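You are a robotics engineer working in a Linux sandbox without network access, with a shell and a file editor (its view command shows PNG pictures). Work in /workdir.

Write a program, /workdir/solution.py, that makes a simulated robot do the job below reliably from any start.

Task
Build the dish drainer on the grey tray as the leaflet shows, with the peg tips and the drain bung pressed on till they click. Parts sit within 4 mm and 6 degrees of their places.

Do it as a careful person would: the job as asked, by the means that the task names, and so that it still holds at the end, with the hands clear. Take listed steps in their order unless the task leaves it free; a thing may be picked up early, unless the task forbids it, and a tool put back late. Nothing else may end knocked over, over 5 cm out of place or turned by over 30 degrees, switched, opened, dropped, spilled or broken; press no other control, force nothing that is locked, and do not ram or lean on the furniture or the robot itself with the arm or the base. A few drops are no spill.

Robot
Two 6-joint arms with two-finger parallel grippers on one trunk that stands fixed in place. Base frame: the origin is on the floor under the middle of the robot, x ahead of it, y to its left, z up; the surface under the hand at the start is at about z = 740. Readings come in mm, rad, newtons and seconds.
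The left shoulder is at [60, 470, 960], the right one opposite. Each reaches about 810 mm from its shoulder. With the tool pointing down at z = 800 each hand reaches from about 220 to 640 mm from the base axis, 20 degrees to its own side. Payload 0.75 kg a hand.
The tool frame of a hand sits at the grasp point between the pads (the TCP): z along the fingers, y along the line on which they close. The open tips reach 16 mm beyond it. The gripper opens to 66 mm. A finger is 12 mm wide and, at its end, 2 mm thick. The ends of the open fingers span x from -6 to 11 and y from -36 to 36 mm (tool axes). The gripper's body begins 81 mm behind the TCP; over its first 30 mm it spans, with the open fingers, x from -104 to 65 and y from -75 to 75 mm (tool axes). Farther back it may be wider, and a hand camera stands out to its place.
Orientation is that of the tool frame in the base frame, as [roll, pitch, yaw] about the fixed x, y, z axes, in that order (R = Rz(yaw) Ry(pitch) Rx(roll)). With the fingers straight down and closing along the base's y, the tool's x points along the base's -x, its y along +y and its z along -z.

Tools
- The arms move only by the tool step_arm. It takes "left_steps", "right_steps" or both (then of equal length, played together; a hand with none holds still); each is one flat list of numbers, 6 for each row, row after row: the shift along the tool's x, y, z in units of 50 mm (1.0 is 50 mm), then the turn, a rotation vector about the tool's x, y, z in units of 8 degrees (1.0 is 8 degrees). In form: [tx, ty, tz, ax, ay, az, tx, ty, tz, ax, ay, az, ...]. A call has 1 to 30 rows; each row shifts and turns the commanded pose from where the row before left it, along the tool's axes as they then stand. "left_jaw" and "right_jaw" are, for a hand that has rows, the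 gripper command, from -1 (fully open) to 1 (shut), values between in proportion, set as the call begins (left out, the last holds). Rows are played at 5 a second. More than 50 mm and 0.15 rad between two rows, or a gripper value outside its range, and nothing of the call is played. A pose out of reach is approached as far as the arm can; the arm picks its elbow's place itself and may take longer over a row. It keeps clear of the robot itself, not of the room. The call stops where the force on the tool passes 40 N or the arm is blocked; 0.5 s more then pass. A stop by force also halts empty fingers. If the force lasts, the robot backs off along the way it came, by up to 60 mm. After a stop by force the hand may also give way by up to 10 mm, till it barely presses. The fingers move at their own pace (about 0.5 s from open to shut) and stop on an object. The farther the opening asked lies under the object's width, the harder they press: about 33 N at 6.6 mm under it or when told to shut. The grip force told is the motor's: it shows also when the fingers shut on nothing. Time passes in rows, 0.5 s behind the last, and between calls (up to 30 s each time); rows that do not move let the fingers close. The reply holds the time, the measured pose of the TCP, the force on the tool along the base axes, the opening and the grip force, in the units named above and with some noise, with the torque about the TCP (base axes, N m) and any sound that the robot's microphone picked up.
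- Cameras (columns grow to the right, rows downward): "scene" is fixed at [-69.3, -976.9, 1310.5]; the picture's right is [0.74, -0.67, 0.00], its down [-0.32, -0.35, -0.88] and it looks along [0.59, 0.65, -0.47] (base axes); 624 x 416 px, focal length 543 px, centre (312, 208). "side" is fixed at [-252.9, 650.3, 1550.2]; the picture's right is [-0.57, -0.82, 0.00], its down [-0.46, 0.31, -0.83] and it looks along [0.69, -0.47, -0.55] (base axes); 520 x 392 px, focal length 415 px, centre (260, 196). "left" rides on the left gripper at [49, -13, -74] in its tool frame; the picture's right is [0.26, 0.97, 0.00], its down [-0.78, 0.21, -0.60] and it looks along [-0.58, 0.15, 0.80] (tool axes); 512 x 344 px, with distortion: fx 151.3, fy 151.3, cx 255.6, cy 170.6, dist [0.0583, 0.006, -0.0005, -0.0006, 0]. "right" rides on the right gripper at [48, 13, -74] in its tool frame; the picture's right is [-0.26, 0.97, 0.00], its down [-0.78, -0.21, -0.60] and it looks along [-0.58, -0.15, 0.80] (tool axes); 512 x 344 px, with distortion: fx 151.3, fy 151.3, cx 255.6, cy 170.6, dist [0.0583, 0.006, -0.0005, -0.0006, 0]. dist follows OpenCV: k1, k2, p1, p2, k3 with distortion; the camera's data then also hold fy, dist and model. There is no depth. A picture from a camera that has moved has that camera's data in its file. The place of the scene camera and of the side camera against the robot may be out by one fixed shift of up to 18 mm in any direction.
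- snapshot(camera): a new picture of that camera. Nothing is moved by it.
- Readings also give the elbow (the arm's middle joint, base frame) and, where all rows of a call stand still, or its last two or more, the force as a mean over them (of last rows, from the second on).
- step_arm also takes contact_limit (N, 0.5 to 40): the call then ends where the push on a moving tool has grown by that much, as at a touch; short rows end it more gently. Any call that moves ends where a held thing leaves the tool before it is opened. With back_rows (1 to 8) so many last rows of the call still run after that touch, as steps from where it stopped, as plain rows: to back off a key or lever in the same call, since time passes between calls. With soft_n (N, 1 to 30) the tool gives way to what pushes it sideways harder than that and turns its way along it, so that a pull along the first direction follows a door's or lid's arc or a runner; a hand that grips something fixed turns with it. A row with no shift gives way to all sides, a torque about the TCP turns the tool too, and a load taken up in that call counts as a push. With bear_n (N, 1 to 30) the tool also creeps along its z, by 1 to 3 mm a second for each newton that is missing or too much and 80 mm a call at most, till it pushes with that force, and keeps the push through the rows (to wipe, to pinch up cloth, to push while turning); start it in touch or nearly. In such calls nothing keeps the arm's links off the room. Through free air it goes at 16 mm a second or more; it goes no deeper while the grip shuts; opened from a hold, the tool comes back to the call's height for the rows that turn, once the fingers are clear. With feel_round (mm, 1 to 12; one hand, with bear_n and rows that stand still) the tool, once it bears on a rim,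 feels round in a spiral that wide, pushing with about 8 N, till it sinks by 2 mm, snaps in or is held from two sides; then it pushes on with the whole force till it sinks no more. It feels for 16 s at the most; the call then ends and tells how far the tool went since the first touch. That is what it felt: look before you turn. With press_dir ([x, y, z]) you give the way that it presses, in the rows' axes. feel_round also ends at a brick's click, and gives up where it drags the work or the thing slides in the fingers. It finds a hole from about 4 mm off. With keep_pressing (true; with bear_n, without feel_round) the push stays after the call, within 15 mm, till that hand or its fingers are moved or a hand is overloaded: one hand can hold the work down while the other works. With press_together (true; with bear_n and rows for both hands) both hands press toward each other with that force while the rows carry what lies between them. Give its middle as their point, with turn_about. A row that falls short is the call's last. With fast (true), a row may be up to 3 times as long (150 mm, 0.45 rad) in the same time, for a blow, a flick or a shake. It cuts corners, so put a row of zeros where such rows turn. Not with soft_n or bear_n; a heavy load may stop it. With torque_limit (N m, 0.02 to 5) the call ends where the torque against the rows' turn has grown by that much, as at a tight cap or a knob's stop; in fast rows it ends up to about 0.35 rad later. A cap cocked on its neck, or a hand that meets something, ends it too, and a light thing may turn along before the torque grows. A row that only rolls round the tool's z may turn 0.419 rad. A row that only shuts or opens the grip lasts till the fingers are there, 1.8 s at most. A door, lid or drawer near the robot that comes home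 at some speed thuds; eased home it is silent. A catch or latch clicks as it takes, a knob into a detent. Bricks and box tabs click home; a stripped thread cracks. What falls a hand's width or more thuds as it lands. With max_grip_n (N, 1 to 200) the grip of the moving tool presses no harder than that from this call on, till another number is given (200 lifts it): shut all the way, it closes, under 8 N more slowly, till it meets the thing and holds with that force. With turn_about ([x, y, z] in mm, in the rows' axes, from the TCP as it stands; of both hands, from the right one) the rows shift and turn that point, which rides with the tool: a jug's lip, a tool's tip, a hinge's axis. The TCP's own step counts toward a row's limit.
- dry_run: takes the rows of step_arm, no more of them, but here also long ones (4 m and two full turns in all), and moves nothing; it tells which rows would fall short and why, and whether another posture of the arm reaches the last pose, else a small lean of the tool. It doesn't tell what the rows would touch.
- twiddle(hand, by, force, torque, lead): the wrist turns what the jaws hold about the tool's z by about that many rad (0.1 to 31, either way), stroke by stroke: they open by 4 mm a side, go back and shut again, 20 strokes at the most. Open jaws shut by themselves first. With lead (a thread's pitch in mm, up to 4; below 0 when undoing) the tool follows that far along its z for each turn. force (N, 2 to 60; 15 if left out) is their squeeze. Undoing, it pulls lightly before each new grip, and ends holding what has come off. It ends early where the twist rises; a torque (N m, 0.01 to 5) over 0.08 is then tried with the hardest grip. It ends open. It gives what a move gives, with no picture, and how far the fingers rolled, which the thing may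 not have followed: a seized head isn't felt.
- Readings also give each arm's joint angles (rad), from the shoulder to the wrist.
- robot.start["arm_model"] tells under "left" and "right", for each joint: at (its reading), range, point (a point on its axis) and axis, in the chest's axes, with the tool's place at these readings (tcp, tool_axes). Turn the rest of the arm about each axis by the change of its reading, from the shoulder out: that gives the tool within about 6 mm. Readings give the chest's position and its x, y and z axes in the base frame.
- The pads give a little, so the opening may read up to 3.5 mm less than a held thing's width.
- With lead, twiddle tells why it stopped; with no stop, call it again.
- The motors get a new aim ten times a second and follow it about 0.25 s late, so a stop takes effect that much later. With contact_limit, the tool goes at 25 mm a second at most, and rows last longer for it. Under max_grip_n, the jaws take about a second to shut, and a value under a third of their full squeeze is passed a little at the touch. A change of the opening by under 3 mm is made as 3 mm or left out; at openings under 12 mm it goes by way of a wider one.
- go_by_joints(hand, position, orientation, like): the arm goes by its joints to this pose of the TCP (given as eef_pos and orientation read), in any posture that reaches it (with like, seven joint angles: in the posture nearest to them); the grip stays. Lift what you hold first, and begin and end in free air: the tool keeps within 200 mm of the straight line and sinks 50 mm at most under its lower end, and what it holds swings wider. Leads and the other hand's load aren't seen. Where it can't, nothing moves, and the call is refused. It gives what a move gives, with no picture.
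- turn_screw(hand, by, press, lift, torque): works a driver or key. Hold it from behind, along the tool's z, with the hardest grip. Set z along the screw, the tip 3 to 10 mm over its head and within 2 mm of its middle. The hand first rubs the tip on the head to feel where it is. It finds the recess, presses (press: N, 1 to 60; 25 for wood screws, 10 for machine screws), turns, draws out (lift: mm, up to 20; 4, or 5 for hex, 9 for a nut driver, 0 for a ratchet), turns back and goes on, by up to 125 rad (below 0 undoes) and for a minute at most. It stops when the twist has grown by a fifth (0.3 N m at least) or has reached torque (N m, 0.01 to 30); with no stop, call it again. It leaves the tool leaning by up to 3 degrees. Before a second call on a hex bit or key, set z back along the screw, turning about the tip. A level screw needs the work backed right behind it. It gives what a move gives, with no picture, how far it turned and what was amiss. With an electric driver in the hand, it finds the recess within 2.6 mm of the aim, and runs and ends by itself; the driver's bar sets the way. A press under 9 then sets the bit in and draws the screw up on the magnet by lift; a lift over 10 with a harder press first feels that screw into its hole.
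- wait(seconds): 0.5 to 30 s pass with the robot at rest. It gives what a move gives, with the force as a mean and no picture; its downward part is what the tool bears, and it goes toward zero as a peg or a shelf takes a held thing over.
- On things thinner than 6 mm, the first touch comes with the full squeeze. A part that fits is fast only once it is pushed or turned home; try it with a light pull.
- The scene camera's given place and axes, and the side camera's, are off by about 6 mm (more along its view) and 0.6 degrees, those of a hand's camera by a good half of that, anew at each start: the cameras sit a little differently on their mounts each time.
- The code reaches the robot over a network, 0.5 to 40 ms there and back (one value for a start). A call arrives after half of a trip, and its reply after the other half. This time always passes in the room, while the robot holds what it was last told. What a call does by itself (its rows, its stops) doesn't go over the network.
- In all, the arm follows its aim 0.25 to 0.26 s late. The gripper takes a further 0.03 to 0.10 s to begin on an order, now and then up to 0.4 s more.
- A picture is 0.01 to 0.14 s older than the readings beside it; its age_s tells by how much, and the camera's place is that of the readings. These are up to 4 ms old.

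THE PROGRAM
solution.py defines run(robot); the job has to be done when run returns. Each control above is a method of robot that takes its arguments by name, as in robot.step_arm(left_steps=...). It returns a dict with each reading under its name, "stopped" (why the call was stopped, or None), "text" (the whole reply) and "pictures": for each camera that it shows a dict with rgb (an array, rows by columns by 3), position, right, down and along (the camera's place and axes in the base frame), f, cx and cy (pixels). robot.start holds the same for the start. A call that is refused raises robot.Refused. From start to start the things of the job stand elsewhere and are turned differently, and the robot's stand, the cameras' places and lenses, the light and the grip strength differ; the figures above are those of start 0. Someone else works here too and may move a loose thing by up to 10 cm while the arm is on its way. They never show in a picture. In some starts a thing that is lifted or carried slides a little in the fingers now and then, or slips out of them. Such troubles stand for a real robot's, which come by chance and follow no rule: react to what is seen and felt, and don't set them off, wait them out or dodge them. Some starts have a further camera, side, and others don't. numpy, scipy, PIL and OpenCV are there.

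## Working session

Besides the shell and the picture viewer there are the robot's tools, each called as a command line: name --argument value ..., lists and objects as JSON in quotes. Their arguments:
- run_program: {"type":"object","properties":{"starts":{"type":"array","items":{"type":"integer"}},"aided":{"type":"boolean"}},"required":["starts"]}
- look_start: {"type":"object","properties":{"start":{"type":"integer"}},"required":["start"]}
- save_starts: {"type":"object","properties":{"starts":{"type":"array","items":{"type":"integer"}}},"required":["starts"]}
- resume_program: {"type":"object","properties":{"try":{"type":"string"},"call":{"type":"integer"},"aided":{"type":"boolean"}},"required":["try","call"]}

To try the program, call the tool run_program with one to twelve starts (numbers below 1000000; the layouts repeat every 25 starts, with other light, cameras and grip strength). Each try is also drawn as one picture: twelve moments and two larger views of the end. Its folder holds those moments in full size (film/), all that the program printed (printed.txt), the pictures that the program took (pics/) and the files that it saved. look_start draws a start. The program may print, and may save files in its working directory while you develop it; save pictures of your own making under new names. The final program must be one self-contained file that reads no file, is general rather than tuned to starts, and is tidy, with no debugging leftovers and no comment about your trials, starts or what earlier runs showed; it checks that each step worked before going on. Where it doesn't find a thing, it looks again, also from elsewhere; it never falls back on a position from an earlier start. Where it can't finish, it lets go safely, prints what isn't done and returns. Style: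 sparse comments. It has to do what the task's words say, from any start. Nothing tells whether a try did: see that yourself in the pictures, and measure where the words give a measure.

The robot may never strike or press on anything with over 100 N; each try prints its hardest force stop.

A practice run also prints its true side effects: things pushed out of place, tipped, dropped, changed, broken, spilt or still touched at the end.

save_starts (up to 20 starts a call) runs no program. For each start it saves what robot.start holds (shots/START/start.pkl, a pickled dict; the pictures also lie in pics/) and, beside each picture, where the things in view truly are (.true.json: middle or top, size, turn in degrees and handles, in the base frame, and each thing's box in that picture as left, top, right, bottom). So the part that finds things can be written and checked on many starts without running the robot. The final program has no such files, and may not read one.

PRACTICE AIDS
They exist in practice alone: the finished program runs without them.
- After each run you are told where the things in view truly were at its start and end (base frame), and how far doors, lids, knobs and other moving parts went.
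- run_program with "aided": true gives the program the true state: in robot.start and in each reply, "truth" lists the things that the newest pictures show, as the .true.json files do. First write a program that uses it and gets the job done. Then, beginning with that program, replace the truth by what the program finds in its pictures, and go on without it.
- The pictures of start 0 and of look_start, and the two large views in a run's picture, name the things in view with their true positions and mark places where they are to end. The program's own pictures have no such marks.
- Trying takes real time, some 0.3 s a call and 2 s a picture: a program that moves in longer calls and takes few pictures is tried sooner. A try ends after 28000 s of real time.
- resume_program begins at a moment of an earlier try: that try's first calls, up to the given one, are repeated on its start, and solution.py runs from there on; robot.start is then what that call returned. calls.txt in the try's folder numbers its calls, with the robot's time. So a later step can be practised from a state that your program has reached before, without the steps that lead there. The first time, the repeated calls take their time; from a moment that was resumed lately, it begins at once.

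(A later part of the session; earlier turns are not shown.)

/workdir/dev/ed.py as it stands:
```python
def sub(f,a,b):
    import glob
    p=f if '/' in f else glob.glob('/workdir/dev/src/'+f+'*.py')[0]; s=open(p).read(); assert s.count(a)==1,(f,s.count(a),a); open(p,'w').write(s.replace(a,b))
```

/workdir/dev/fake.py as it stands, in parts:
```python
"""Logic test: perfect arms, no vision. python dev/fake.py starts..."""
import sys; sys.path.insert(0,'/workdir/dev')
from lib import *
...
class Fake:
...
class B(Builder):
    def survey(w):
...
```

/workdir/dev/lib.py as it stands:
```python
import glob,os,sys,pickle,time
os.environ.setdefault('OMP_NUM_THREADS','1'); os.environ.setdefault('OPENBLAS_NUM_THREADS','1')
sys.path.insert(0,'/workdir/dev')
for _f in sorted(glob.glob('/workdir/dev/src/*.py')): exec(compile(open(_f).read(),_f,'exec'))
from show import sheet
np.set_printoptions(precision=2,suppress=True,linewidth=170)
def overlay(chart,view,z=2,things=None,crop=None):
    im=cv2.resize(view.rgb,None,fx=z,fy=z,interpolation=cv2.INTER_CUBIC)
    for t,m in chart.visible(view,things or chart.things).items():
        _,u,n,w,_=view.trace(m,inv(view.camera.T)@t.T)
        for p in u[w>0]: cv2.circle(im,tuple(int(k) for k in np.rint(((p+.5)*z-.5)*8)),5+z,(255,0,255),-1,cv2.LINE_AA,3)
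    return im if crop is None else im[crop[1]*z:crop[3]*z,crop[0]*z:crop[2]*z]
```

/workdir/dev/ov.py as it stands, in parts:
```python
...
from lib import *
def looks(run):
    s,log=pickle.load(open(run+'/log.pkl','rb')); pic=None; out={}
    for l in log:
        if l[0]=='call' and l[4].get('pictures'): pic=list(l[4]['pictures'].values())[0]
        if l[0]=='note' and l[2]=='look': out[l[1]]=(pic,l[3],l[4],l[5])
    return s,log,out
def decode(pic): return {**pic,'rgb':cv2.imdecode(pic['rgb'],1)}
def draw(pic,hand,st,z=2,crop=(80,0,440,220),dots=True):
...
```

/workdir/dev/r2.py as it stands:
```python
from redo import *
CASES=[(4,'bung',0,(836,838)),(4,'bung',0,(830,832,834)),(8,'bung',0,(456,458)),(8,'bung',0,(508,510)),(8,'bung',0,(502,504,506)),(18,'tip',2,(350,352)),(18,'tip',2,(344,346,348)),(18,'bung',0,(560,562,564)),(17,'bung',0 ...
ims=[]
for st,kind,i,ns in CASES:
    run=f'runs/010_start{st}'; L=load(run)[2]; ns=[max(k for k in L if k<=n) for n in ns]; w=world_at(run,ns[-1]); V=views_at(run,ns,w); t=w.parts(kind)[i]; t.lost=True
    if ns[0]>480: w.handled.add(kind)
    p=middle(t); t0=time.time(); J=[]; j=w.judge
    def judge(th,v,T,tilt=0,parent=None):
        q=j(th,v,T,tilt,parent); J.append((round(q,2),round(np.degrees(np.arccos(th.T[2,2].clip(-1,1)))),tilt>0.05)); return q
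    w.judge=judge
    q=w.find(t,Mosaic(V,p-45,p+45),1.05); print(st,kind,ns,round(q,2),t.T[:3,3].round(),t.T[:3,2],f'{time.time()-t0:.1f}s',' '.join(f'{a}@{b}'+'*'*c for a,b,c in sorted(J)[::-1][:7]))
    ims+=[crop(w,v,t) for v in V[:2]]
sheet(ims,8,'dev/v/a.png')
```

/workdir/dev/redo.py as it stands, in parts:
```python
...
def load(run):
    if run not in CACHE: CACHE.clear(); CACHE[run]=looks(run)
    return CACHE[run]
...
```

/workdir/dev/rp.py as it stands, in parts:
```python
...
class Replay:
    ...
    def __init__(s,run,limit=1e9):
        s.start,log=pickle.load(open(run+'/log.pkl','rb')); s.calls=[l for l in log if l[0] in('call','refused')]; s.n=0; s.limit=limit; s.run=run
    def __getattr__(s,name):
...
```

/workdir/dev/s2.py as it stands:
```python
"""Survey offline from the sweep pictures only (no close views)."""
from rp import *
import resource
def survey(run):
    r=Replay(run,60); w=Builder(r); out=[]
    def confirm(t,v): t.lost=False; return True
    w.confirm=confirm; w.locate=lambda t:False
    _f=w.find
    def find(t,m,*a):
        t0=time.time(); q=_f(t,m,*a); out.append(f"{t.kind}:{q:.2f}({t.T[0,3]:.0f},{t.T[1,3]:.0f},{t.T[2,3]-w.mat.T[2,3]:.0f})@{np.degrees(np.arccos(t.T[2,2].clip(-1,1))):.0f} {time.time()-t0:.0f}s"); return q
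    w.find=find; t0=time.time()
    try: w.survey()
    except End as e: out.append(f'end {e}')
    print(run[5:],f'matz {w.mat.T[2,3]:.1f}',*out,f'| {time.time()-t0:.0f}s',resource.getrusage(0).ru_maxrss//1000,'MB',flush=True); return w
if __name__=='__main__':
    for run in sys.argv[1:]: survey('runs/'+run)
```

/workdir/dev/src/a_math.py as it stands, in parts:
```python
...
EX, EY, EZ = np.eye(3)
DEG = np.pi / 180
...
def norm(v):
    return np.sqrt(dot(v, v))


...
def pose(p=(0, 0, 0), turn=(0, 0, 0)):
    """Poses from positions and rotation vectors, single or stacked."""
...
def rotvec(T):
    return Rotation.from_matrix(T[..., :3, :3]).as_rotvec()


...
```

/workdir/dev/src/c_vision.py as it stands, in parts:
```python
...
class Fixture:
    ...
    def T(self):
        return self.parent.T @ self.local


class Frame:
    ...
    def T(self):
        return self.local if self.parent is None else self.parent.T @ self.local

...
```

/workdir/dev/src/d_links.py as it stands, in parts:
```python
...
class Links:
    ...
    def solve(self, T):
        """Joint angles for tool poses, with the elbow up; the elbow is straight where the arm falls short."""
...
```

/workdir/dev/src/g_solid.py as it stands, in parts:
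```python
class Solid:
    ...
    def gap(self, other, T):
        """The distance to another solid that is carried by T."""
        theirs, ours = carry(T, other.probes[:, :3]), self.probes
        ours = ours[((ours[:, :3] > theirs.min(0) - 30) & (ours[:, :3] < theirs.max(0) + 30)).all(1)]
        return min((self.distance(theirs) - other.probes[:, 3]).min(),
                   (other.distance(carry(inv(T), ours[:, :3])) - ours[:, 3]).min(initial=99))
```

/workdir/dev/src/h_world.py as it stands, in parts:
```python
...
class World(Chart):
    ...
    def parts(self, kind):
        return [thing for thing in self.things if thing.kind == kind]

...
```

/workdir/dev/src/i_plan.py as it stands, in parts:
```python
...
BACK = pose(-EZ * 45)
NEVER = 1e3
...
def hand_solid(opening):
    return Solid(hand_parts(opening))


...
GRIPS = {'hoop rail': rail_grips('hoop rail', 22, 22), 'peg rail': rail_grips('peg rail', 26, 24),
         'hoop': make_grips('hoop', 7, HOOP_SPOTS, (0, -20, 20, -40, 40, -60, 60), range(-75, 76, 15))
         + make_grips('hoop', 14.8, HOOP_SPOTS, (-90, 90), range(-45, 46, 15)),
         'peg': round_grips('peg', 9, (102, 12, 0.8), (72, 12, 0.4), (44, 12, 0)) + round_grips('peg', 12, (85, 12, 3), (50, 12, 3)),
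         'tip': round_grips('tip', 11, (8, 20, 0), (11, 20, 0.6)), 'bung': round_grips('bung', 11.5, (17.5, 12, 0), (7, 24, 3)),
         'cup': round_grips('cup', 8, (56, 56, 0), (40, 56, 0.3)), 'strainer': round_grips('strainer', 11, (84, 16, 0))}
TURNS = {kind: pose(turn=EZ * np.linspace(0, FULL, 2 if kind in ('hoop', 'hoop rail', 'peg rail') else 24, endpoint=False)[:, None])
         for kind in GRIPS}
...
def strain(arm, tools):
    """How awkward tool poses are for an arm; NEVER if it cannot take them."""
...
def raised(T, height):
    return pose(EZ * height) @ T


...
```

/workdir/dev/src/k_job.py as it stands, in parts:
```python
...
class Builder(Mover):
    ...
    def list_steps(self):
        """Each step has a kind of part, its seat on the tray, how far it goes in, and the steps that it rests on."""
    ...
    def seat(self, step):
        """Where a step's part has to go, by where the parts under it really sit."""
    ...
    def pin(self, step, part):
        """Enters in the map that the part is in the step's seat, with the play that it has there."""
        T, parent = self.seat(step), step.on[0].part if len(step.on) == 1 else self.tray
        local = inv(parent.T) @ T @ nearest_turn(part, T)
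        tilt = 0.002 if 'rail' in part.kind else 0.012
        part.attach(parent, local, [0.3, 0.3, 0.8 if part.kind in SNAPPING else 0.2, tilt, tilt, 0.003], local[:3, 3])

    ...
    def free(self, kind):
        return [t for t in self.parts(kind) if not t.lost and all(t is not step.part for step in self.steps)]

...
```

```bash
cd /workdir; python dev/s2.py 011_start28 010_start8 > /tmp/a.txt & python dev/s2.py 010_start18 010_start17; wait; cat /tmp/a.txt; python dev/r2.py | cut -c1-170
```

```text
010_start18 matz 753.5 tray:0.91(444,-251,-0)@0 2s cup:0.81(608,-660,-2)@1 8s strainer:0.93(387,-640,0)@0 10s peg rail:0.90(476,-580,-0)@0 4s hoop rail:1.05(476,-466,-0)@0 2s hoop rail:0.90(476,-522,0)@0 2s tip:0.95(364,119,0)@0 2s tip:0.90(298,87,-10)@0 2s tip:0.64(280,99,0)@77 12s bung:0.95(538,-668,-1)@6 3s | 58s 266 MB
010_start17 matz 752.7 tray:1.04(482,-257,-0)@0 3s cup:0.87(655,-642,-5)@15 8s strainer:0.96(406,-660,0)@0 10s peg rail:0.96(461,-579,0)@0 2s hoop rail:1.14(478,-462,0)@0 2s hoop rail:1.01(477,-517,1)@0 0s tip:1.03(381,-34,0)@0 2s tip:0.93(320,-156,0)@0 1s tip:0.79(281,-61,9)@179 12s bung:0.68(291,-650,5)@108 14s | 68s 298 MB
011_start28 matz 751.2 tray:0.77(474,-264,-0)@0 4s cup:0.84(607,-670,-1)@1 11s strainer:0.83(370,-675,0)@0 14s peg rail:0.82(509,-586,-0)@0 4s hoop rail:1.00(472,-469,-0)@0 2s hoop rail:0.95(472,-525,0)@0 1s tip:1.03(335,51,-0)@0 2s tip:0.91(313,-46,0)@0 1s tip:0.76(295,-128,-10)@0 11s bung:0.84(275,-684,6)@121 10s | 76s 281 MB
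010_start8 matz 753.0 tray:0.99(470,-160,-0)@0 2s cup:0.96(647,-552,-4)@14 8s strainer:0.99(468,-554,0)@0 10s peg rail:0.97(469,-478,0)@0 2s hoop rail:1.05(469,-365,0)@0 2s hoop rail:0.98(468,-420,1)@0 1s tip:0.97(378,54,0)@0 2s tip:0.84(312,146,2)@3 2s tip:0.81(290,183,-8)@2 2s bung:1.01(279,-436,6)@121 6s | 49s 322 MB
4 bung [836, 838] 1.01 [ 279. -505.  753.] [-0.72  0.7  -0.01] 3.0s 1.05@90* 0.94@87* 0.77@9* 0.72@12* 0.67@14 0.65@104* 0.61@118*
4 bung [830, 832, 834] 1.02 [ 279. -505.  754.] [-0.71  0.7   0.  ] 3.5s 1.06@90* 1.02@92* 0.88@89* 0.73@109* 0.73@11* 0.7@9 0.67@135*
8 bung [456, 458] 1.07 [ 280. -436.  756.] [-0.8   0.33 -0.5 ] 2.3s 1.11@120* 0.77@90 0.73@6 0.67@17* 0.67@14* 0.62@121* 0.6@155*
8 bung [508, 510] 0.88 [ 516. -294.  771.] [-0.4   0.88 -0.26] 4.2s 0.92@105* 0.61@60* 0.57@108* 0.55@3* 0.54@117* 0.53@134* 0.53@90
8 bung [502, 504, 506] 0.65 [ 507. -271.  789.] [0.89 0.01 0.45] 17.6s 0.69@63* 0.64@114* 0.61@101* 0.6@94* 0.58@62* 0.57@117* 0.56@80*
18 tip [350, 352] 0.9 [279.  98. 754.] [-0.36  0.93  0.  ] 3.1s 0.94@90* 0.62@83* 0.61@115* 0.59@26* 0.59@12* 0.59@6* 0.53@14*
18 tip [344, 346, 348] 0.91 [279.  98. 754.] [-0.38  0.92 -0.06] 3.4s 0.95@93* 0.77@17* 0.74@31* 0.66@14* 0.61@15* 0.58@0 0.55@81*
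18 bung [560, 562, 564] 1.03 [ 413. -139.  764.] [ 0.14 -0.1   0.99] 5.2s 1.07@10* 1.07@9* 0.93@1 0.91@170* 0.79@167* 0.71@139* 0.67@149*
17 bung [41, 43] 0.88 [ 302. -651.  749.] [-0.43  0.01  0.9 ] 2.8s 0.92@26* 0.84@24* 0.81@33* 0.65@163* 0.61@17 0.59@15* 0.52@148*
12 bung [41, 43] 1.0 [ 345. -655.  754.] [0.04 0.04 1.  ] 2.9s 1.0@3* 0.96@4* 0.84@6 0.84@0 0.81@179* 0.61@119* 0.58@153*
1 bung [45, 47] 0.96 [ 315. -505.  753.] [ 0.07 -0.02  1.  ] 3.0s 1.0@4* 1.0@3* 0.78@6 0.66@89* 0.65@89* 0.61@116* 0.61@116*
```

```bash
cd /workdir; python - <<'EOF'
import sys; sys.path.insert(0,'/workdir/dev')
from ed import sub
sub('/workdir/dev/ov.py','''def looks(run):
    s,log=pickle.load(open(run+'/log.pkl','rb')); pic=None; out={}
''','''def loadlog(run):
    s,log=pickle.load(open(run+'/log.pkl','rb')); F=[f for f in sorted(glob.glob(run+'/pics/*.png'),key=lambda f:int(os.path.basename(f).split('_')[0])) if '/000_' not in f]
    for l in log:
        for p in (l[4].get('pictures') or {}).values() if l[0]=='call' else ():
            if isinstance(p['rgb'],int): p['rgb']=F[p['rgb']]
    return s,log
def looks(run):
    s,log=loadlog(run); pic=None; out={}
''')
sub('/workdir/dev/ov.py',"'rgb':cv2.imdecode(pic['rgb'],1)}","'rgb':cv2.imread(pic['rgb'])[...,::-1].copy() if isinstance(pic['rgb'],str) else cv2.imdecode(pic['rgb'],1)}")
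sub('/workdir/dev/rp.py',"s.start,log=pickle.load(open(run+'/log.pkl','rb'));","s.start,log=loadlog(run);")
EOF
cat > dev/p2.py <<'EOF'
from fake import *
def built(st,upto):
    w=B(Fake(st)); w.st=st; w.out=[]; w.survey(); w.steps=w.list_steps(); w.missing=set(); w.clicked=set()
    for s in w.steps:
        if s.kind==upto: return w,s
        s.part=w.free(s.kind)[0]; w.pin(s,s.part)
def why(w,thing,T,rise,n=6):
    scene=w.scene(without=[thing]); G=GRIPS[thing.kind]
    for arm in w.arms:
        rows=[]
        for g in G:
            for U in TURNS[thing.kind]:
                tool=T@U@g.T
                if tool[2,2]>-.1: continue
                reach=max(norm(t[:3,3]-t[:3,2]*arm.links.palm-arm.links.shoulder) for t in (tool,tool@BACK,raised(tool,rise)))
                if reach>615: continue
                st=max(float(strain(arm,t)) for t in (tool,tool@BACK,raised(tool,rise)))
                gaps=[scene.gap(hand_solid(g.opening),x) for x in (tool,tool@pose(-EZ*20),raised(tool,20),tool@BACK)]
                rows.append((max(reach-592,0)/3+max(1.2-min(gaps),0)+(st>=NEVER and reach<592)*3,reach,st,np.round(gaps,1),g.width,g.cost+g.blind,tool[:3,2].round(2),arm.links.solve(tool).round(2)))
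        rows.sort(key=lambda r:r[0])
        for r in rows[:n]: print(arm.hand,*[round(float(x),1) if np.ndim(x)==0 else x for x in r])
if __name__=='__main__':
    for st in (19,23):
        w,s=built(st,'bung'); print(st,'tray',w.tray.T[:3,3],rotvec(w.tray.T)/DEG,'seat',w.seat(s)[:3,3]); why(w,w.parts('bung')[0],w.seat(s),20,4)
    w,s=built(21,'hoop rail')
    for t in w.parts('hoop rail'): print(t.T[:3,3],rotvec(t.T)/DEG,'mat',w.mat.T[:3,3]); why(w,t,t.T,30,3)
EOF
python dev/p2.py
```

```text
19 tray [465. -61. 750.] [0. 0. 3.] seat [585.37 -26.65 755.  ]
left 18.5 554.6 1000.0 [-14.3  -8.6  -7.9  -8.1] 24.0 5.2 [ 0.47 -0.73 -0.5 ] [-0.68  1.13  1.02 -1.71  0.28  1.88]
left 19.0 598.1 1000.0 [-15.1 -15.7 -15.7  -8.6] 24.0 5.6 [ 0.22 -0.67 -0.71] [-0.64  1.3   0.52 -0.64  0.75 -2.17]
left 19.1 576.6 1000.0 [-10.9 -14.9  -4.7  -8.1] 24.0 5.2 [ 0.27 -0.82 -0.5 ] [-0.6   1.23  0.82 -1.33  0.57  1.65]
left 21.7 576.6 1000.0 [-17.5 -13.4 -15.7  -9.7] 24.0 6.3 [ 0.27 -0.82 -0.5 ] [-0.6   1.23  0.82 -1.33  0.57 -1.49]
right 15.5 610.9 1000.0 [-8.  -8.  -8.  11.9] 24.0 4.7 [-0.04  0.71 -0.71] [ 0.5   1.45  0.2   0.75  1.2  -1.3 ]
right 15.5 610.9 1000.0 [-8.  -8.  -8.  11.7] 24.0 5.6 [-0.04  0.71 -0.71] [0.5  1.45 0.2  0.75 1.2  1.84]
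right 17.4 591.7 1000.0 [-13.2 -10.6  -9.8  -6.8] 24.0 4.4 [ 0.23  0.45 -0.87] [ 0.63  1.19  0.63  0.3   0.87 -0.61]
right 19.8 607.7 1000.0 [-13.3  -1.3   0.7   7.4] 24.0 4.4 [ 0.1   0.49 -0.87] [ 0.59  1.4   0.2   0.38  1.18 -0.85]
23 tray [ 513. -181.  750.] [ 0.  0. 90.] seat [485. -59. 755.]
left 0.0 574.6 2.2 [ 1.9  8.3 11.3 16.4] 24.0 5.0 [ 0.25 -0.43 -0.87] [-0.87  1.08  0.84 -0.14  0.71 -2.88]
left 0.8 574.6 1.9 [ 0.4  6.9  9.3 13. ] 24.0 4.4 [ 0.25 -0.43 -0.87] [-0.87  1.08  0.84 -0.14  0.71  0.26]
left 2.7 600.1 1000.0 [ 1.9 12.6 12.1 18.2] 24.0 5.0 [-0.   -0.5  -0.87] [-0.78  1.26  0.47 -0.42  1.06 -2.21]
left 3.0 583.7 1000.0 [ 1.9  9.5 12.1 16.8] 24.0 5.0 [ 0.13 -0.48 -0.87] [-0.82  1.13  0.74 -0.32  0.83 -2.49]
right 0.7 594.1 1000.0 [ 2.1  2.8  2.8 11.2] 24.0 4.4 [-0. -0. -1.] [ 0.77  1.14  0.63 -0.    1.37  2.6 ]
right 0.7 594.1 1000.0 [2.1 3.7 3.7 4.8] 24.0 4.4 [ 0. -0. -1.] [ 0.77  1.14  0.63 -0.    1.37  1.03]
right 1.1 595.2 1000.0 [ 3.1  7.2  7.2 18.2] 12.0 3.5 [-0.  0. -1.] [ 0.77  1.12  0.63  0.    1.39 -2.37]
right 1.1 595.2 1000.0 [ 4.7  9.7  9.7 20.5] 12.0 3.5 [-0. -0. -1.] [ 0.77  1.12  0.63  0.    1.39 -2.63]
[ 471. -363.  750.] [ 0.  0. -1.] mat [563.33 151.   750.  ]
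right 0.0 374.4 0.7 [ 2.6 22.  22.6 41.1] 22.0 0.1 [ 0.26 -0.   -0.97] [ 0.29  0.47  2.01 -0.2   0.42  0.48]
right 0.0 490.4 1.5 [ 2.6 22.  22.6 41.1] 22.0 0.1 [-0.26  0.   -0.97] [ 0.22  0.71  1.53  0.07  1.16 -2.93]
right 0.0 428.2 0.0 [ 3.6 23.6 23.6 43.6] 22.0 0.0 [ 0. -0. -1.] [ 0.25  0.57  1.78 -0.    0.79  0.27]
[ 294. -325.  740.] [  0.   0. -90.] mat [563.33 151.   750.  ]
right 3.1 252.1 0.9 [-1.9 17.5 18.1 34. ] 22.0 1.3 [-0.    0.26 -0.97] [0.37 0.27 2.48 0.71 0.38 1.28]
right 3.1 318.1 0.1 [-1.9 17.5 18.1 34. ] 22.0 1.3 [-0.   -0.26 -0.97] [ 0.71  0.36  2.27 -0.31  0.7  -0.61]
right 3.1 264.3 1.0 [-1.9 17.5 18.1 34. ] 22.0 1.8 [-0.    0.26 -0.97] [0.47 0.29 2.44 0.68 0.37 1.41]
```

View /workdir/dev/v/a.png

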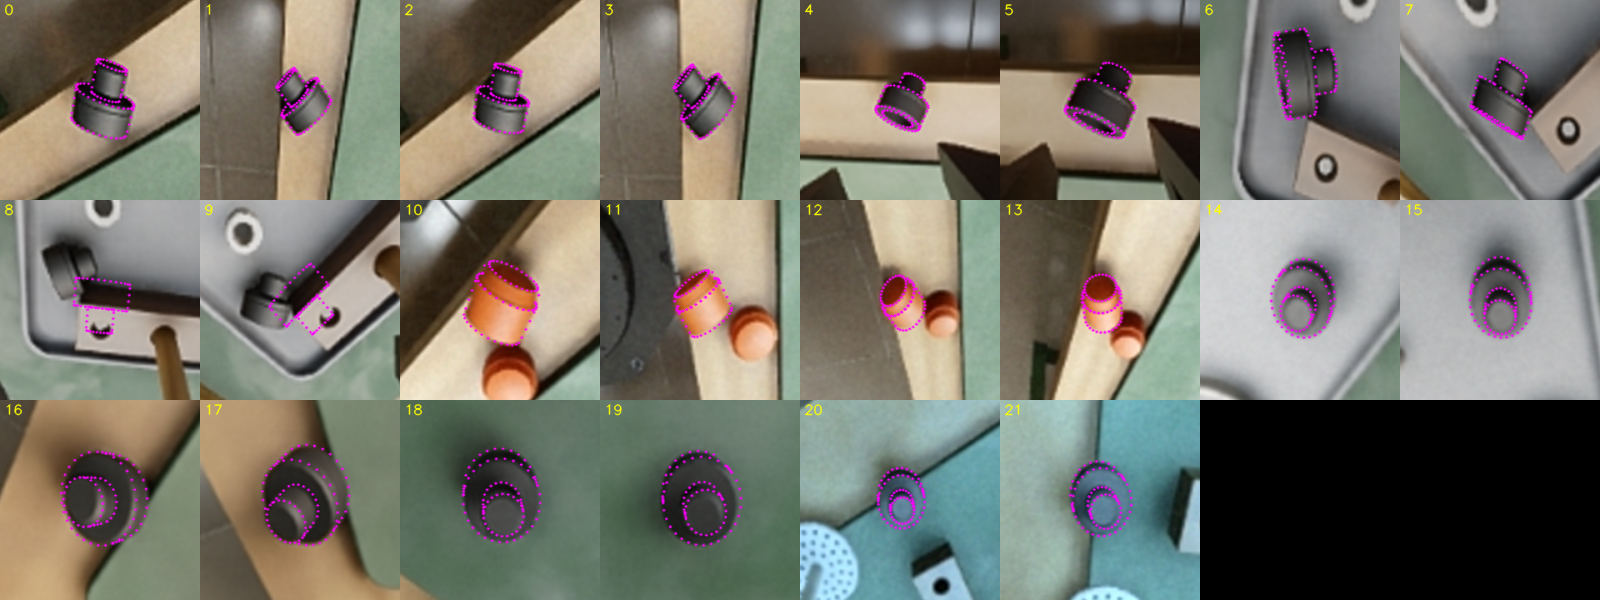

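```bash
cd /workdir; ls dev dev/src dev/exp; wc -l dev/src/*; free -m; ls runs | tail -20
```

```text
dev:
ba.py
ba2.py
ba3.py
build.py
c1.py
core0.py
ed.py
exp
f1.py
f2.py
f3.py
f4.py
f5.py
f6.py
fake.py
fitted.pkl
k1.py
k2.py
k3.py
k4.py
k5.py
k6.py
kin0.py
lib.py
n.sh
notes.py
ov.py
p1.py
p2.py
qs.py
r1.py
r2.py
r3.py
redo.py
replay.py
rp.py
s1.py
s2.py
show.py
src
t1.py
t2.py
t3.py
v
views.pkl
views2.pkl
z1.py
z2.py
z3.py
z4.py
z5.py
z6.py
z7.py

dev/exp:
e1.py
e2.py
e3.py
e4.py
id1.py
log.py
survey1.py

dev/src:
a_math.py
b_shapes.py
c_vision.py
d_links.py
e_find.py
f_arm.py
g_solid.py
h_world.py
i_plan.py
j_moves.py
k_job.py
    83 dev/src/a_math.py
   226 dev/src/b_shapes.py
   370 dev/src/c_vision.py
    79 dev/src/d_links.py
   100 dev/src/e_find.py
   172 dev/src/f_arm.py
    31 dev/src/g_solid.py
   187 dev/src/h_world.py
   228 dev/src/i_plan.py
   209 dev/src/j_moves.py
   387 dev/src/k_job.py
  2072 total
               total        used        free      shared  buff/cache   available
Mem:            3984         330        3502          13         374        3653
Swap:              0           0           0
009_start18
010_start1
010_start12
010_start17
010_start18
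010_start4
010_start6
010_start8
011_start27
011_start28
011_start29
011_start30
011_start32
011_start33
011_start35
011_start38
011_start42
011_start43
011_start44
011_start49
```

```bash
cd /workdir; cat dev/src/a_math.py dev/src/b_shapes.py
```

```text
"""Builds the dish drainer: rails, hoops, pegs, tips, bung, cup and strainer, in the leaflet's order.

The hand cameras are matched against models of the parts. One filter keeps the poses of all things
and the errors of both arms, so every grasp and fit is aimed by what the last picture showed.
Lengths are in mm and angles in rad.
"""
import contextlib
import copy
import functools
import itertools
from types import SimpleNamespace

import cv2
import numpy as np
from scipy.spatial import ConvexHull
from scipy.spatial.transform import Rotation

EX, EY, EZ = np.eye(3)
DEG = np.pi / 180
TABLE_Z, MAT_Z = 740.0, 750.0
inv = np.linalg.inv


def dot(a, b):
    return np.einsum('...i,...i->...', a, b)


def norm(v):
    return np.sqrt(dot(v, v))


def unit(v):
    return v / np.maximum(norm(v), 1e-9)[..., None]


def cross(a, b):
    return a[..., [1, 2, 0]] * b[..., [2, 0, 1]] - a[..., [2, 0, 1]] * b[..., [1, 2, 0]]


def pose(p=(0, 0, 0), turn=(0, 0, 0)):
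    """Poses from positions and rotation vectors, single or stacked."""
    p, turn = np.asarray(p, float), np.array(turn, float)
    T = np.zeros(max(p.shape[:-1], turn.shape[:-1]) + (4, 4))
    T[..., :3, :3] = cv2.Rodrigues(turn)[0] if turn.ndim == 1 else Rotation.from_rotvec(turn).as_matrix()
    T[..., :3, 3] = p
    T[..., 3, 3] = 1
    return T


def from_axes(p, *axes):
    T = pose(p)
    u, _, v = np.linalg.svd(np.column_stack(axes))
    T[:3, :3] = u @ v
    return T


def spin(turn, about=(0, 0, 0)):
    T = pose(about, turn)
    T[..., :3, 3] -= T[..., :3, :3] @ about
    return T


def rotvec(T):
    return Rotation.from_matrix(T[..., :3, :3]).as_rotvec()


def carry(T, points):
    return points @ np.swapaxes(T[..., :3, :3], -1, -2) + (T[..., None, :3, 3] if T.ndim > 2 else T[:3, 3])


def offset(a, b):
    """The shift and the turn that lead from pose a to pose b."""
    return b[:3, 3] - a[:3, 3], rotvec(b @ inv(a))


def blend(a, b, share):
    shift, turn = offset(a, b)
    return pose(shift * share) @ spin(turn * share, a[:3, 3]) @ a


def screw(axes, through):
    """Twists (velocity at the origin, then spin) of unit turns about the axes, as columns."""
    return np.vstack([cross(through, axes).T, axes.T])
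FULL = 2 * np.pi
ANY, BRIGHT, DARK, WARM, COOL, GREEN, RED, LIT = range(8)
TINTS = np.array([[0, 0, 0], [1, 1, 1], [-1, -1, -1], [3, 1, -4], [-1, -2, 3], [-3, 3, 0], [3, -3, 0]], np.float32) / 3


class Shape:
    """The edges of a thing that show in a picture, and the solids that hide what lies behind it.

    A mark is a point on an edge: place, direction, the two faces' normals, radius (on a rod's outline),
    length, and how the inside differs in colour across a crease and across the outline (LIT: the upper face is brighter).
    """

    def __init__(self, tint):
        self.tint, self.marks, self.rods = tint, np.zeros((0, 16)), np.zeros((0, 7))
        self.hulls, self.corners, self.probes = [], [], np.zeros((0, 4))

    @property
    def middle(self):
        return (self.probes[:, :3].min(0) + self.probes[:, :3].max(0)) / 2

    @property
    def size(self):
        return np.ptp(self.probes[:, :3], axis=0).max()

    def probe(self, a, b, radius, spacing):
        """Balls along a line, by which the thing's distance from others is taken."""
        points = np.linspace(a, b, int(norm(b - a) / spacing) + 2)
        self.probes = np.unique(np.vstack([self.probes, np.c_[points, np.full(len(points), radius)].round(2)]), axis=0)

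    def mark(self, points, along, face, other, radius, length, crease, outline):
        columns = [np.broadcast_to(v, points.shape) for v in (points, along, face, other)]
        rest = np.tile([radius, length, crease, self.tint if outline is None else outline], (len(points), 1))
        self.marks = np.vstack([self.marks, np.hstack(columns + [rest])])

    def line(self, a, b, face, other, count, crease=ANY, outline=None):
        a, b = np.array(a, float), np.array(b, float)
        along = unit(np.cross(face, other))
        share = (np.arange(count)[:, None] + 0.5) / count
        self.mark(a + (b - a) * share, along, face, other, 0, norm(b - a) / count, crease, outline)

    def ring(self, centre, radius, count, up=1, wall=1, crease=BRIGHT, outline=None, arc=(0, 2 * np.pi)):
        """A round edge of a face that looks up or down; its wall looks outward (1) or inward (-1)."""
        angle = arc[0] + (np.arange(count) + 0.5) / count * (arc[1] - arc[0])
        out = np.c_[np.cos(angle), np.sin(angle), np.zeros(count)]
        other = out if wall > 0 else EZ * up
        self.mark(centre + radius * out, np.cross(EZ * up, out * wall), EZ * up, other, 0,
                  radius * (arc[1] - arc[0]) / count, crease, outline)

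    def rod(self, a, b, radius, count, outline=None):
        a, b = np.array(a, float), np.array(b, float)
        self.rods = np.vstack([self.rods, np.r_[a, b, radius]])
        if radius < 6.5 and norm(b - a) > 8:
            self.probe(a + unit(b - a) * radius, b - unit(b - a) * radius, radius, 5)
        else:
            for angle in np.linspace(0, FULL, int(radius / 2) + 5, endpoint=False):
                out = radius * np.array([np.cos(angle), np.sin(angle), 0])
                self.probe(a + out, b + out, 0, 20)
        for side in (1, -1) if count else ():
            points = a + (b - a) * (np.arange(count)[:, None] + 0.5) / count
            self.mark(points, side * unit(b - a), 0, 0, radius, norm(b - a) / count, ANY, outline)

    def hull(self, corners, spacing=20):
        corners = np.array(corners, float)
        planes = np.unique(ConvexHull(corners).equations.round(4), axis=0)
        self.corners.append(corners)
        self.hulls.append(planes)
        touching = np.abs(corners @ planes[:, :3].T + planes[:, 3]) < 0.05
        for i, j in itertools.combinations(range(len(corners)), 2):
            if (touching[i] & touching[j]).sum() > 1:
                self.probe(corners[i], corners[j], 0, spacing)

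    def box(self, low, high, counts):
        self.hull(list(itertools.product(*zip(low, high))))
        for (i, j, k), si, sj in itertools.product(((2, 1, 0), (2, 0, 1), (0, 1, 2)), (0, 1), (0, 1)):
            a = np.array(low, float)
            a[i], a[j] = (low, high)[si][i], (low, high)[sj][j]
            b = a.copy()
            b[k] = high[k]
            self.line(a, b, np.eye(3)[i] * (2 * si - 1), np.eye(3)[j] * (2 * sj - 1), counts[k], LIT)

    def rounded(self, low, high, radius, z, counts, **style):
        (x0, y0), (x1, y1) = np.add(low, radius), np.subtract(high, radius)
        corners = np.array([(x1, y1, z), (x0, y1, z), (x0, y0, z), (x1, y0, z)], float)
        for i, out in enumerate((EY, -EX, -EY, EX)):
            self.ring(corners[i], radius, 4, arc=(i * np.pi / 2, (i + 1) * np.pi / 2), **style)
            self.line(corners[i] + out * radius, corners[(i + 1) % 4] + out * radius, EZ, out, counts[i % 2], **style)


class D:
    floor, rim_z, rim_x, rim_y, rim_r = 5, 15, 160, 110, 17.4
    pin_r, pin_top, pin_z, pin_h = 4.2, 3, 17, 22
    hx, hy0, hy1, hp, py, pp = -36, -76, 20, 104, 80, 118
    ring_x, ring_y, ring_r, ring_ri, ring_z = 118, -58, 32.2, 28.7, 18
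    boss_x, boss_y, boss_r, boss_ri, boss_z = 122, 28, 8, 4, 13.3
    pinhole, hole, peghole = 4.63, 3.2, 6.2
    ho_x0, ho_x1, ho_y, ho_z = -147.4, 64.8, 104, 22
    mat_x0, mat_x1, mat_y0, mat_y1 = -250.3, 77.5, -749, 129.5
    hoop_w, hoop_z, hoop_c, hoop_r = 48, 88, 23.3, 3
    peg_r, peg_top = 6, 5.2
    tip_r, tip_z, tip_r1, tip_r2, tip_ri, peg_h = 10, 11.4, 10, 8, 6.3, 117.3
    cup_ri, str_t, str_r, knob_r, knob_z, knob_z2 = 25, 4, 3.9, 8.1, 78.7, 87.6
    bung_r, bung_z, bung_r2, bung_h, bung_ri = 12, 11, 5.9, 21.2, 8.3
    fax, faz, fbx, fbz, ffx, ffy, fox, foy, fay = 4.7, 16.4, -4.7, 14.7, -29.4, 7.6, 16.8, 24.3, 2.3


def tray_shape():
    s = Shape(COOL)
    s.rounded((-D.rim_x, -D.rim_y), (D.rim_x, D.rim_y), D.rim_r, D.rim_z, (50, 34), crease=BRIGHT)
    s.hull(list(itertools.product((-156, 156), (-106, 106), (0, D.floor))))
    pins = [(D.hx + g * D.hp, y) for g in (-1, 1) for y in (D.hy0, D.hy1)] + [(g * D.pp, D.py) for g in (-1, 1)]
    for x, y in pins:
        s.rod((x, y, D.floor), (x, y, D.pin_z), D.pin_r, 5, ANY)
        s.ring((x, y, D.pin_h), D.pin_top, 10, outline=BRIGHT)
    s.ring((D.ring_x, D.ring_y, D.ring_z), D.ring_r, 60, outline=BRIGHT)
    s.ring((D.ring_x, D.ring_y, D.ring_z), D.ring_ri, 56, wall=-1)
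    s.ring((D.boss_x, D.boss_y, D.boss_z), D.boss_r, 20, outline=BRIGHT)
    s.ring((D.boss_x, D.boss_y, D.boss_z), D.boss_ri, 12, wall=-1)
    s.probes = np.vstack([s.probes, s.marks[:, :4] * [1, 1, 1, 0]])
    return s


def rail_shape(length, width, height, holes):
    s = Shape(WARM)
    s.box((-length / 2, -width / 2, 0), (length / 2, width / 2, height), (50, 5, 4))
    for x, radius in holes:
        s.ring((x, 0, height), radius, 14, wall=-1)
    return s


def bench_shape(mat, holder):
    """The green mat, the packing block on it, or both; from the middle of the hoops."""
    s = Shape(WARM)
    if mat:
        s.rounded((D.mat_x0, D.mat_y0), (D.mat_x1, D.mat_y1), 15, 0, (55, 145), crease=BRIGHT, outline=GREEN)
    if holder:
        s.box((D.ho_x0, -D.ho_y, 0), (D.ho_x1, D.ho_y, D.ho_z), (40, 40, 4))
    return s


def hoop_shape():
    s = Shape(ANY)
    bend = [(D.hoop_w - D.hoop_c * (1 - np.cos(a)), D.hoop_z - D.hoop_c * (1 - np.sin(a))) for a in np.linspace(0, np.pi / 2, 5)]
    half = [(D.hoop_w, 0)] + bend
    path = half + [(-x, z) for x, z in half[::-1]]
    for (x0, z0), (x1, z1) in zip(path, path[1:]):
        s.rod((x0, 0, z0), (x1, 0, z1), D.hoop_r, 24 if np.hypot(x1 - x0, z1 - z0) > 20 else 4)
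    for x in (-D.hoop_w, D.hoop_w):
        s.ring((x, 0, 0), D.hoop_r, 8, up=-1, crease=ANY)
    return s


def stack_shape(tint, *steps):
    """A round thing from its steps: bottom, top, and the radius at each of the two."""
    s = Shape(tint)
    for z0, z1, r0, r1 in steps:
        count, inner = int(r0 * 1.2) + 16, ANY if z0 else None
        s.rod((0, 0, z0), (0, 0, z1), (r0 + r1) / 2, int((z1 - z0) / 3) + 1, inner)
        s.ring((0, 0, z0), r0, count, up=-1, crease=LIT, outline=inner)
        s.ring((0, 0, z1), r1, count, crease=LIT, outline=inner)
    return s


def finger_shape(side):
    """From the pad's plane; it looks toward -y if side is 1."""
    s, flip = Shape(DARK), np.array([1, side, 1])
    tip, heel, back, knee = np.array([(D.fax, 0, D.faz), (D.fbx, 0, D.fbz), (D.ffx, D.ffy, -60), (D.fox, D.foy, -38)]) * flip
    thick = EY * side * D.fay
    s.hull([tip, heel, back, knee, tip + thick, heel + thick, flip * (18.7, 5.7, -40), flip * (-20, 25, -60)])
    s.hull([flip * (x, y, z) for x, z in ((18.7, -39), (25, -44), (27.5, -51), (25, -58), (19.5, -61), (-19, -60)) for y in (6, 24)])
    s.hull([flip * c for c in itertools.product((-20, 19.5), (7, 25), (-81, -60))])
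    for a, b, out, count in ((tip + thick, blend_points(tip + thick, knee, 0.55), EY * side + EX, 16), (tip, heel, EZ, 4),
                             (heel, blend_points(heel, back, 0.85), -EX - EY * side, 20)):
        eye = np.array([48, -side * 20, -74]) - a
        along = unit(b - a) * np.sign(np.cross(b - a, eye) @ out)
        s.mark(a + (b - a) * (np.arange(count)[:, None] + 0.5) / count, along, unit(eye), unit(eye), 0, norm(b - a) / count, DARK, DARK)
    return s


def blocks_shape(spacing, *blocks):
    s = Shape(ANY)
    for spans in blocks:
        s.hull(list(itertools.product(*spans)), spacing)
    return s


def room_shape():
    """The table, the mat and the leaflet, from the middle of the hoops."""
    s = blocks_shape(1e4, ((-330, 600), (-1200, 1200), (-60, TABLE_Z - MAT_Z)), ((D.mat_x0, D.mat_x1), (D.mat_y0, D.mat_y1), (-20, 0)))
    s.hull([(x, y, z) for x, z in ((115, -10), (400, -10), (255, 280), (400, 280)) for y in (-480, 50)], 1e4)
    return s


def blend_points(a, b, share):
    return a + (b - a) * share


def make_shapes():
    cup = stack_shape(COOL, (0, 72, 28, 28))
    cup.ring((0, 0, 72), D.cup_ri, 40, wall=-1)
    tip = stack_shape(RED, (0, D.tip_z, D.tip_r, D.tip_r), (D.tip_z, 16, D.tip_r1, D.tip_r2))
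    tip.ring((0, 0, 0), D.tip_ri, 20, up=-1, wall=-1)
    bung = stack_shape(DARK, (0, D.bung_z, D.bung_r, D.bung_r), (D.bung_z, D.bung_h, D.bung_r2, D.bung_r2))
    bung.ring((0, 0, 0), D.bung_ri, 20, up=-1, wall=-1)
    return {
        'bench': bench_shape(True, True), 'mat': bench_shape(True, False), 'holder': bench_shape(False, True),
        'tray': tray_shape(), 'hoop': hoop_shape(), 'cup': cup, 'tip': tip, 'bung': bung,
        'hoop rail': rail_shape(230, 22, 22, [(x, D.hole) for x in range(-85, 86, 34)] + [(x, D.pinhole) for x in (-D.hp, D.hp)]),
        'peg rail': rail_shape(260, 26, 24, [(x, D.peghole) for x in (-85, 0, 85)] + [(x, D.pinhole) for x in (-D.pp, D.pp)]),
        'peg': stack_shape(ANY, (0, D.peg_h, D.peg_r, D.peg_r)),
        'strainer': stack_shape(ANY, (0, D.str_t, 24, 24), (D.str_t, D.knob_z, D.str_r, D.str_r), (D.knob_z, D.knob_z2, D.knob_r, D.knob_r)),
        'finger+': finger_shape(1), 'finger-': finger_shape(-1), 'room': room_shape(),
        'stand': blocks_shape(1e4, ((-200, 195), (-660, 660), (600, 840))),
        'forearm': blocks_shape(40, ((-42, 42), (-45, 45), (-30, 300))),
        'palm': blocks_shape(25, ((-36, 27), (-78, 78), (-120, -79)), ((-110, -30), (-28, 28), (-160, -100)),
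                             ((20, 68), (-32, 32), (-100, -65)), ((-42, 42), (-45, 45), (-245, -120)))}


SHAPES = make_shapes()


def placed(kind, T, margin=0):
    return SimpleNamespace(T=T, shape=SHAPES[kind], margin=margin)


def hand_parts(opening, T=np.eye(4), margin=0):
    return [placed(kind, T @ pose(EY * side * opening / 2), margin) for kind, side in (('palm', 0), ('finger+', 1), ('finger-', -1))]
```

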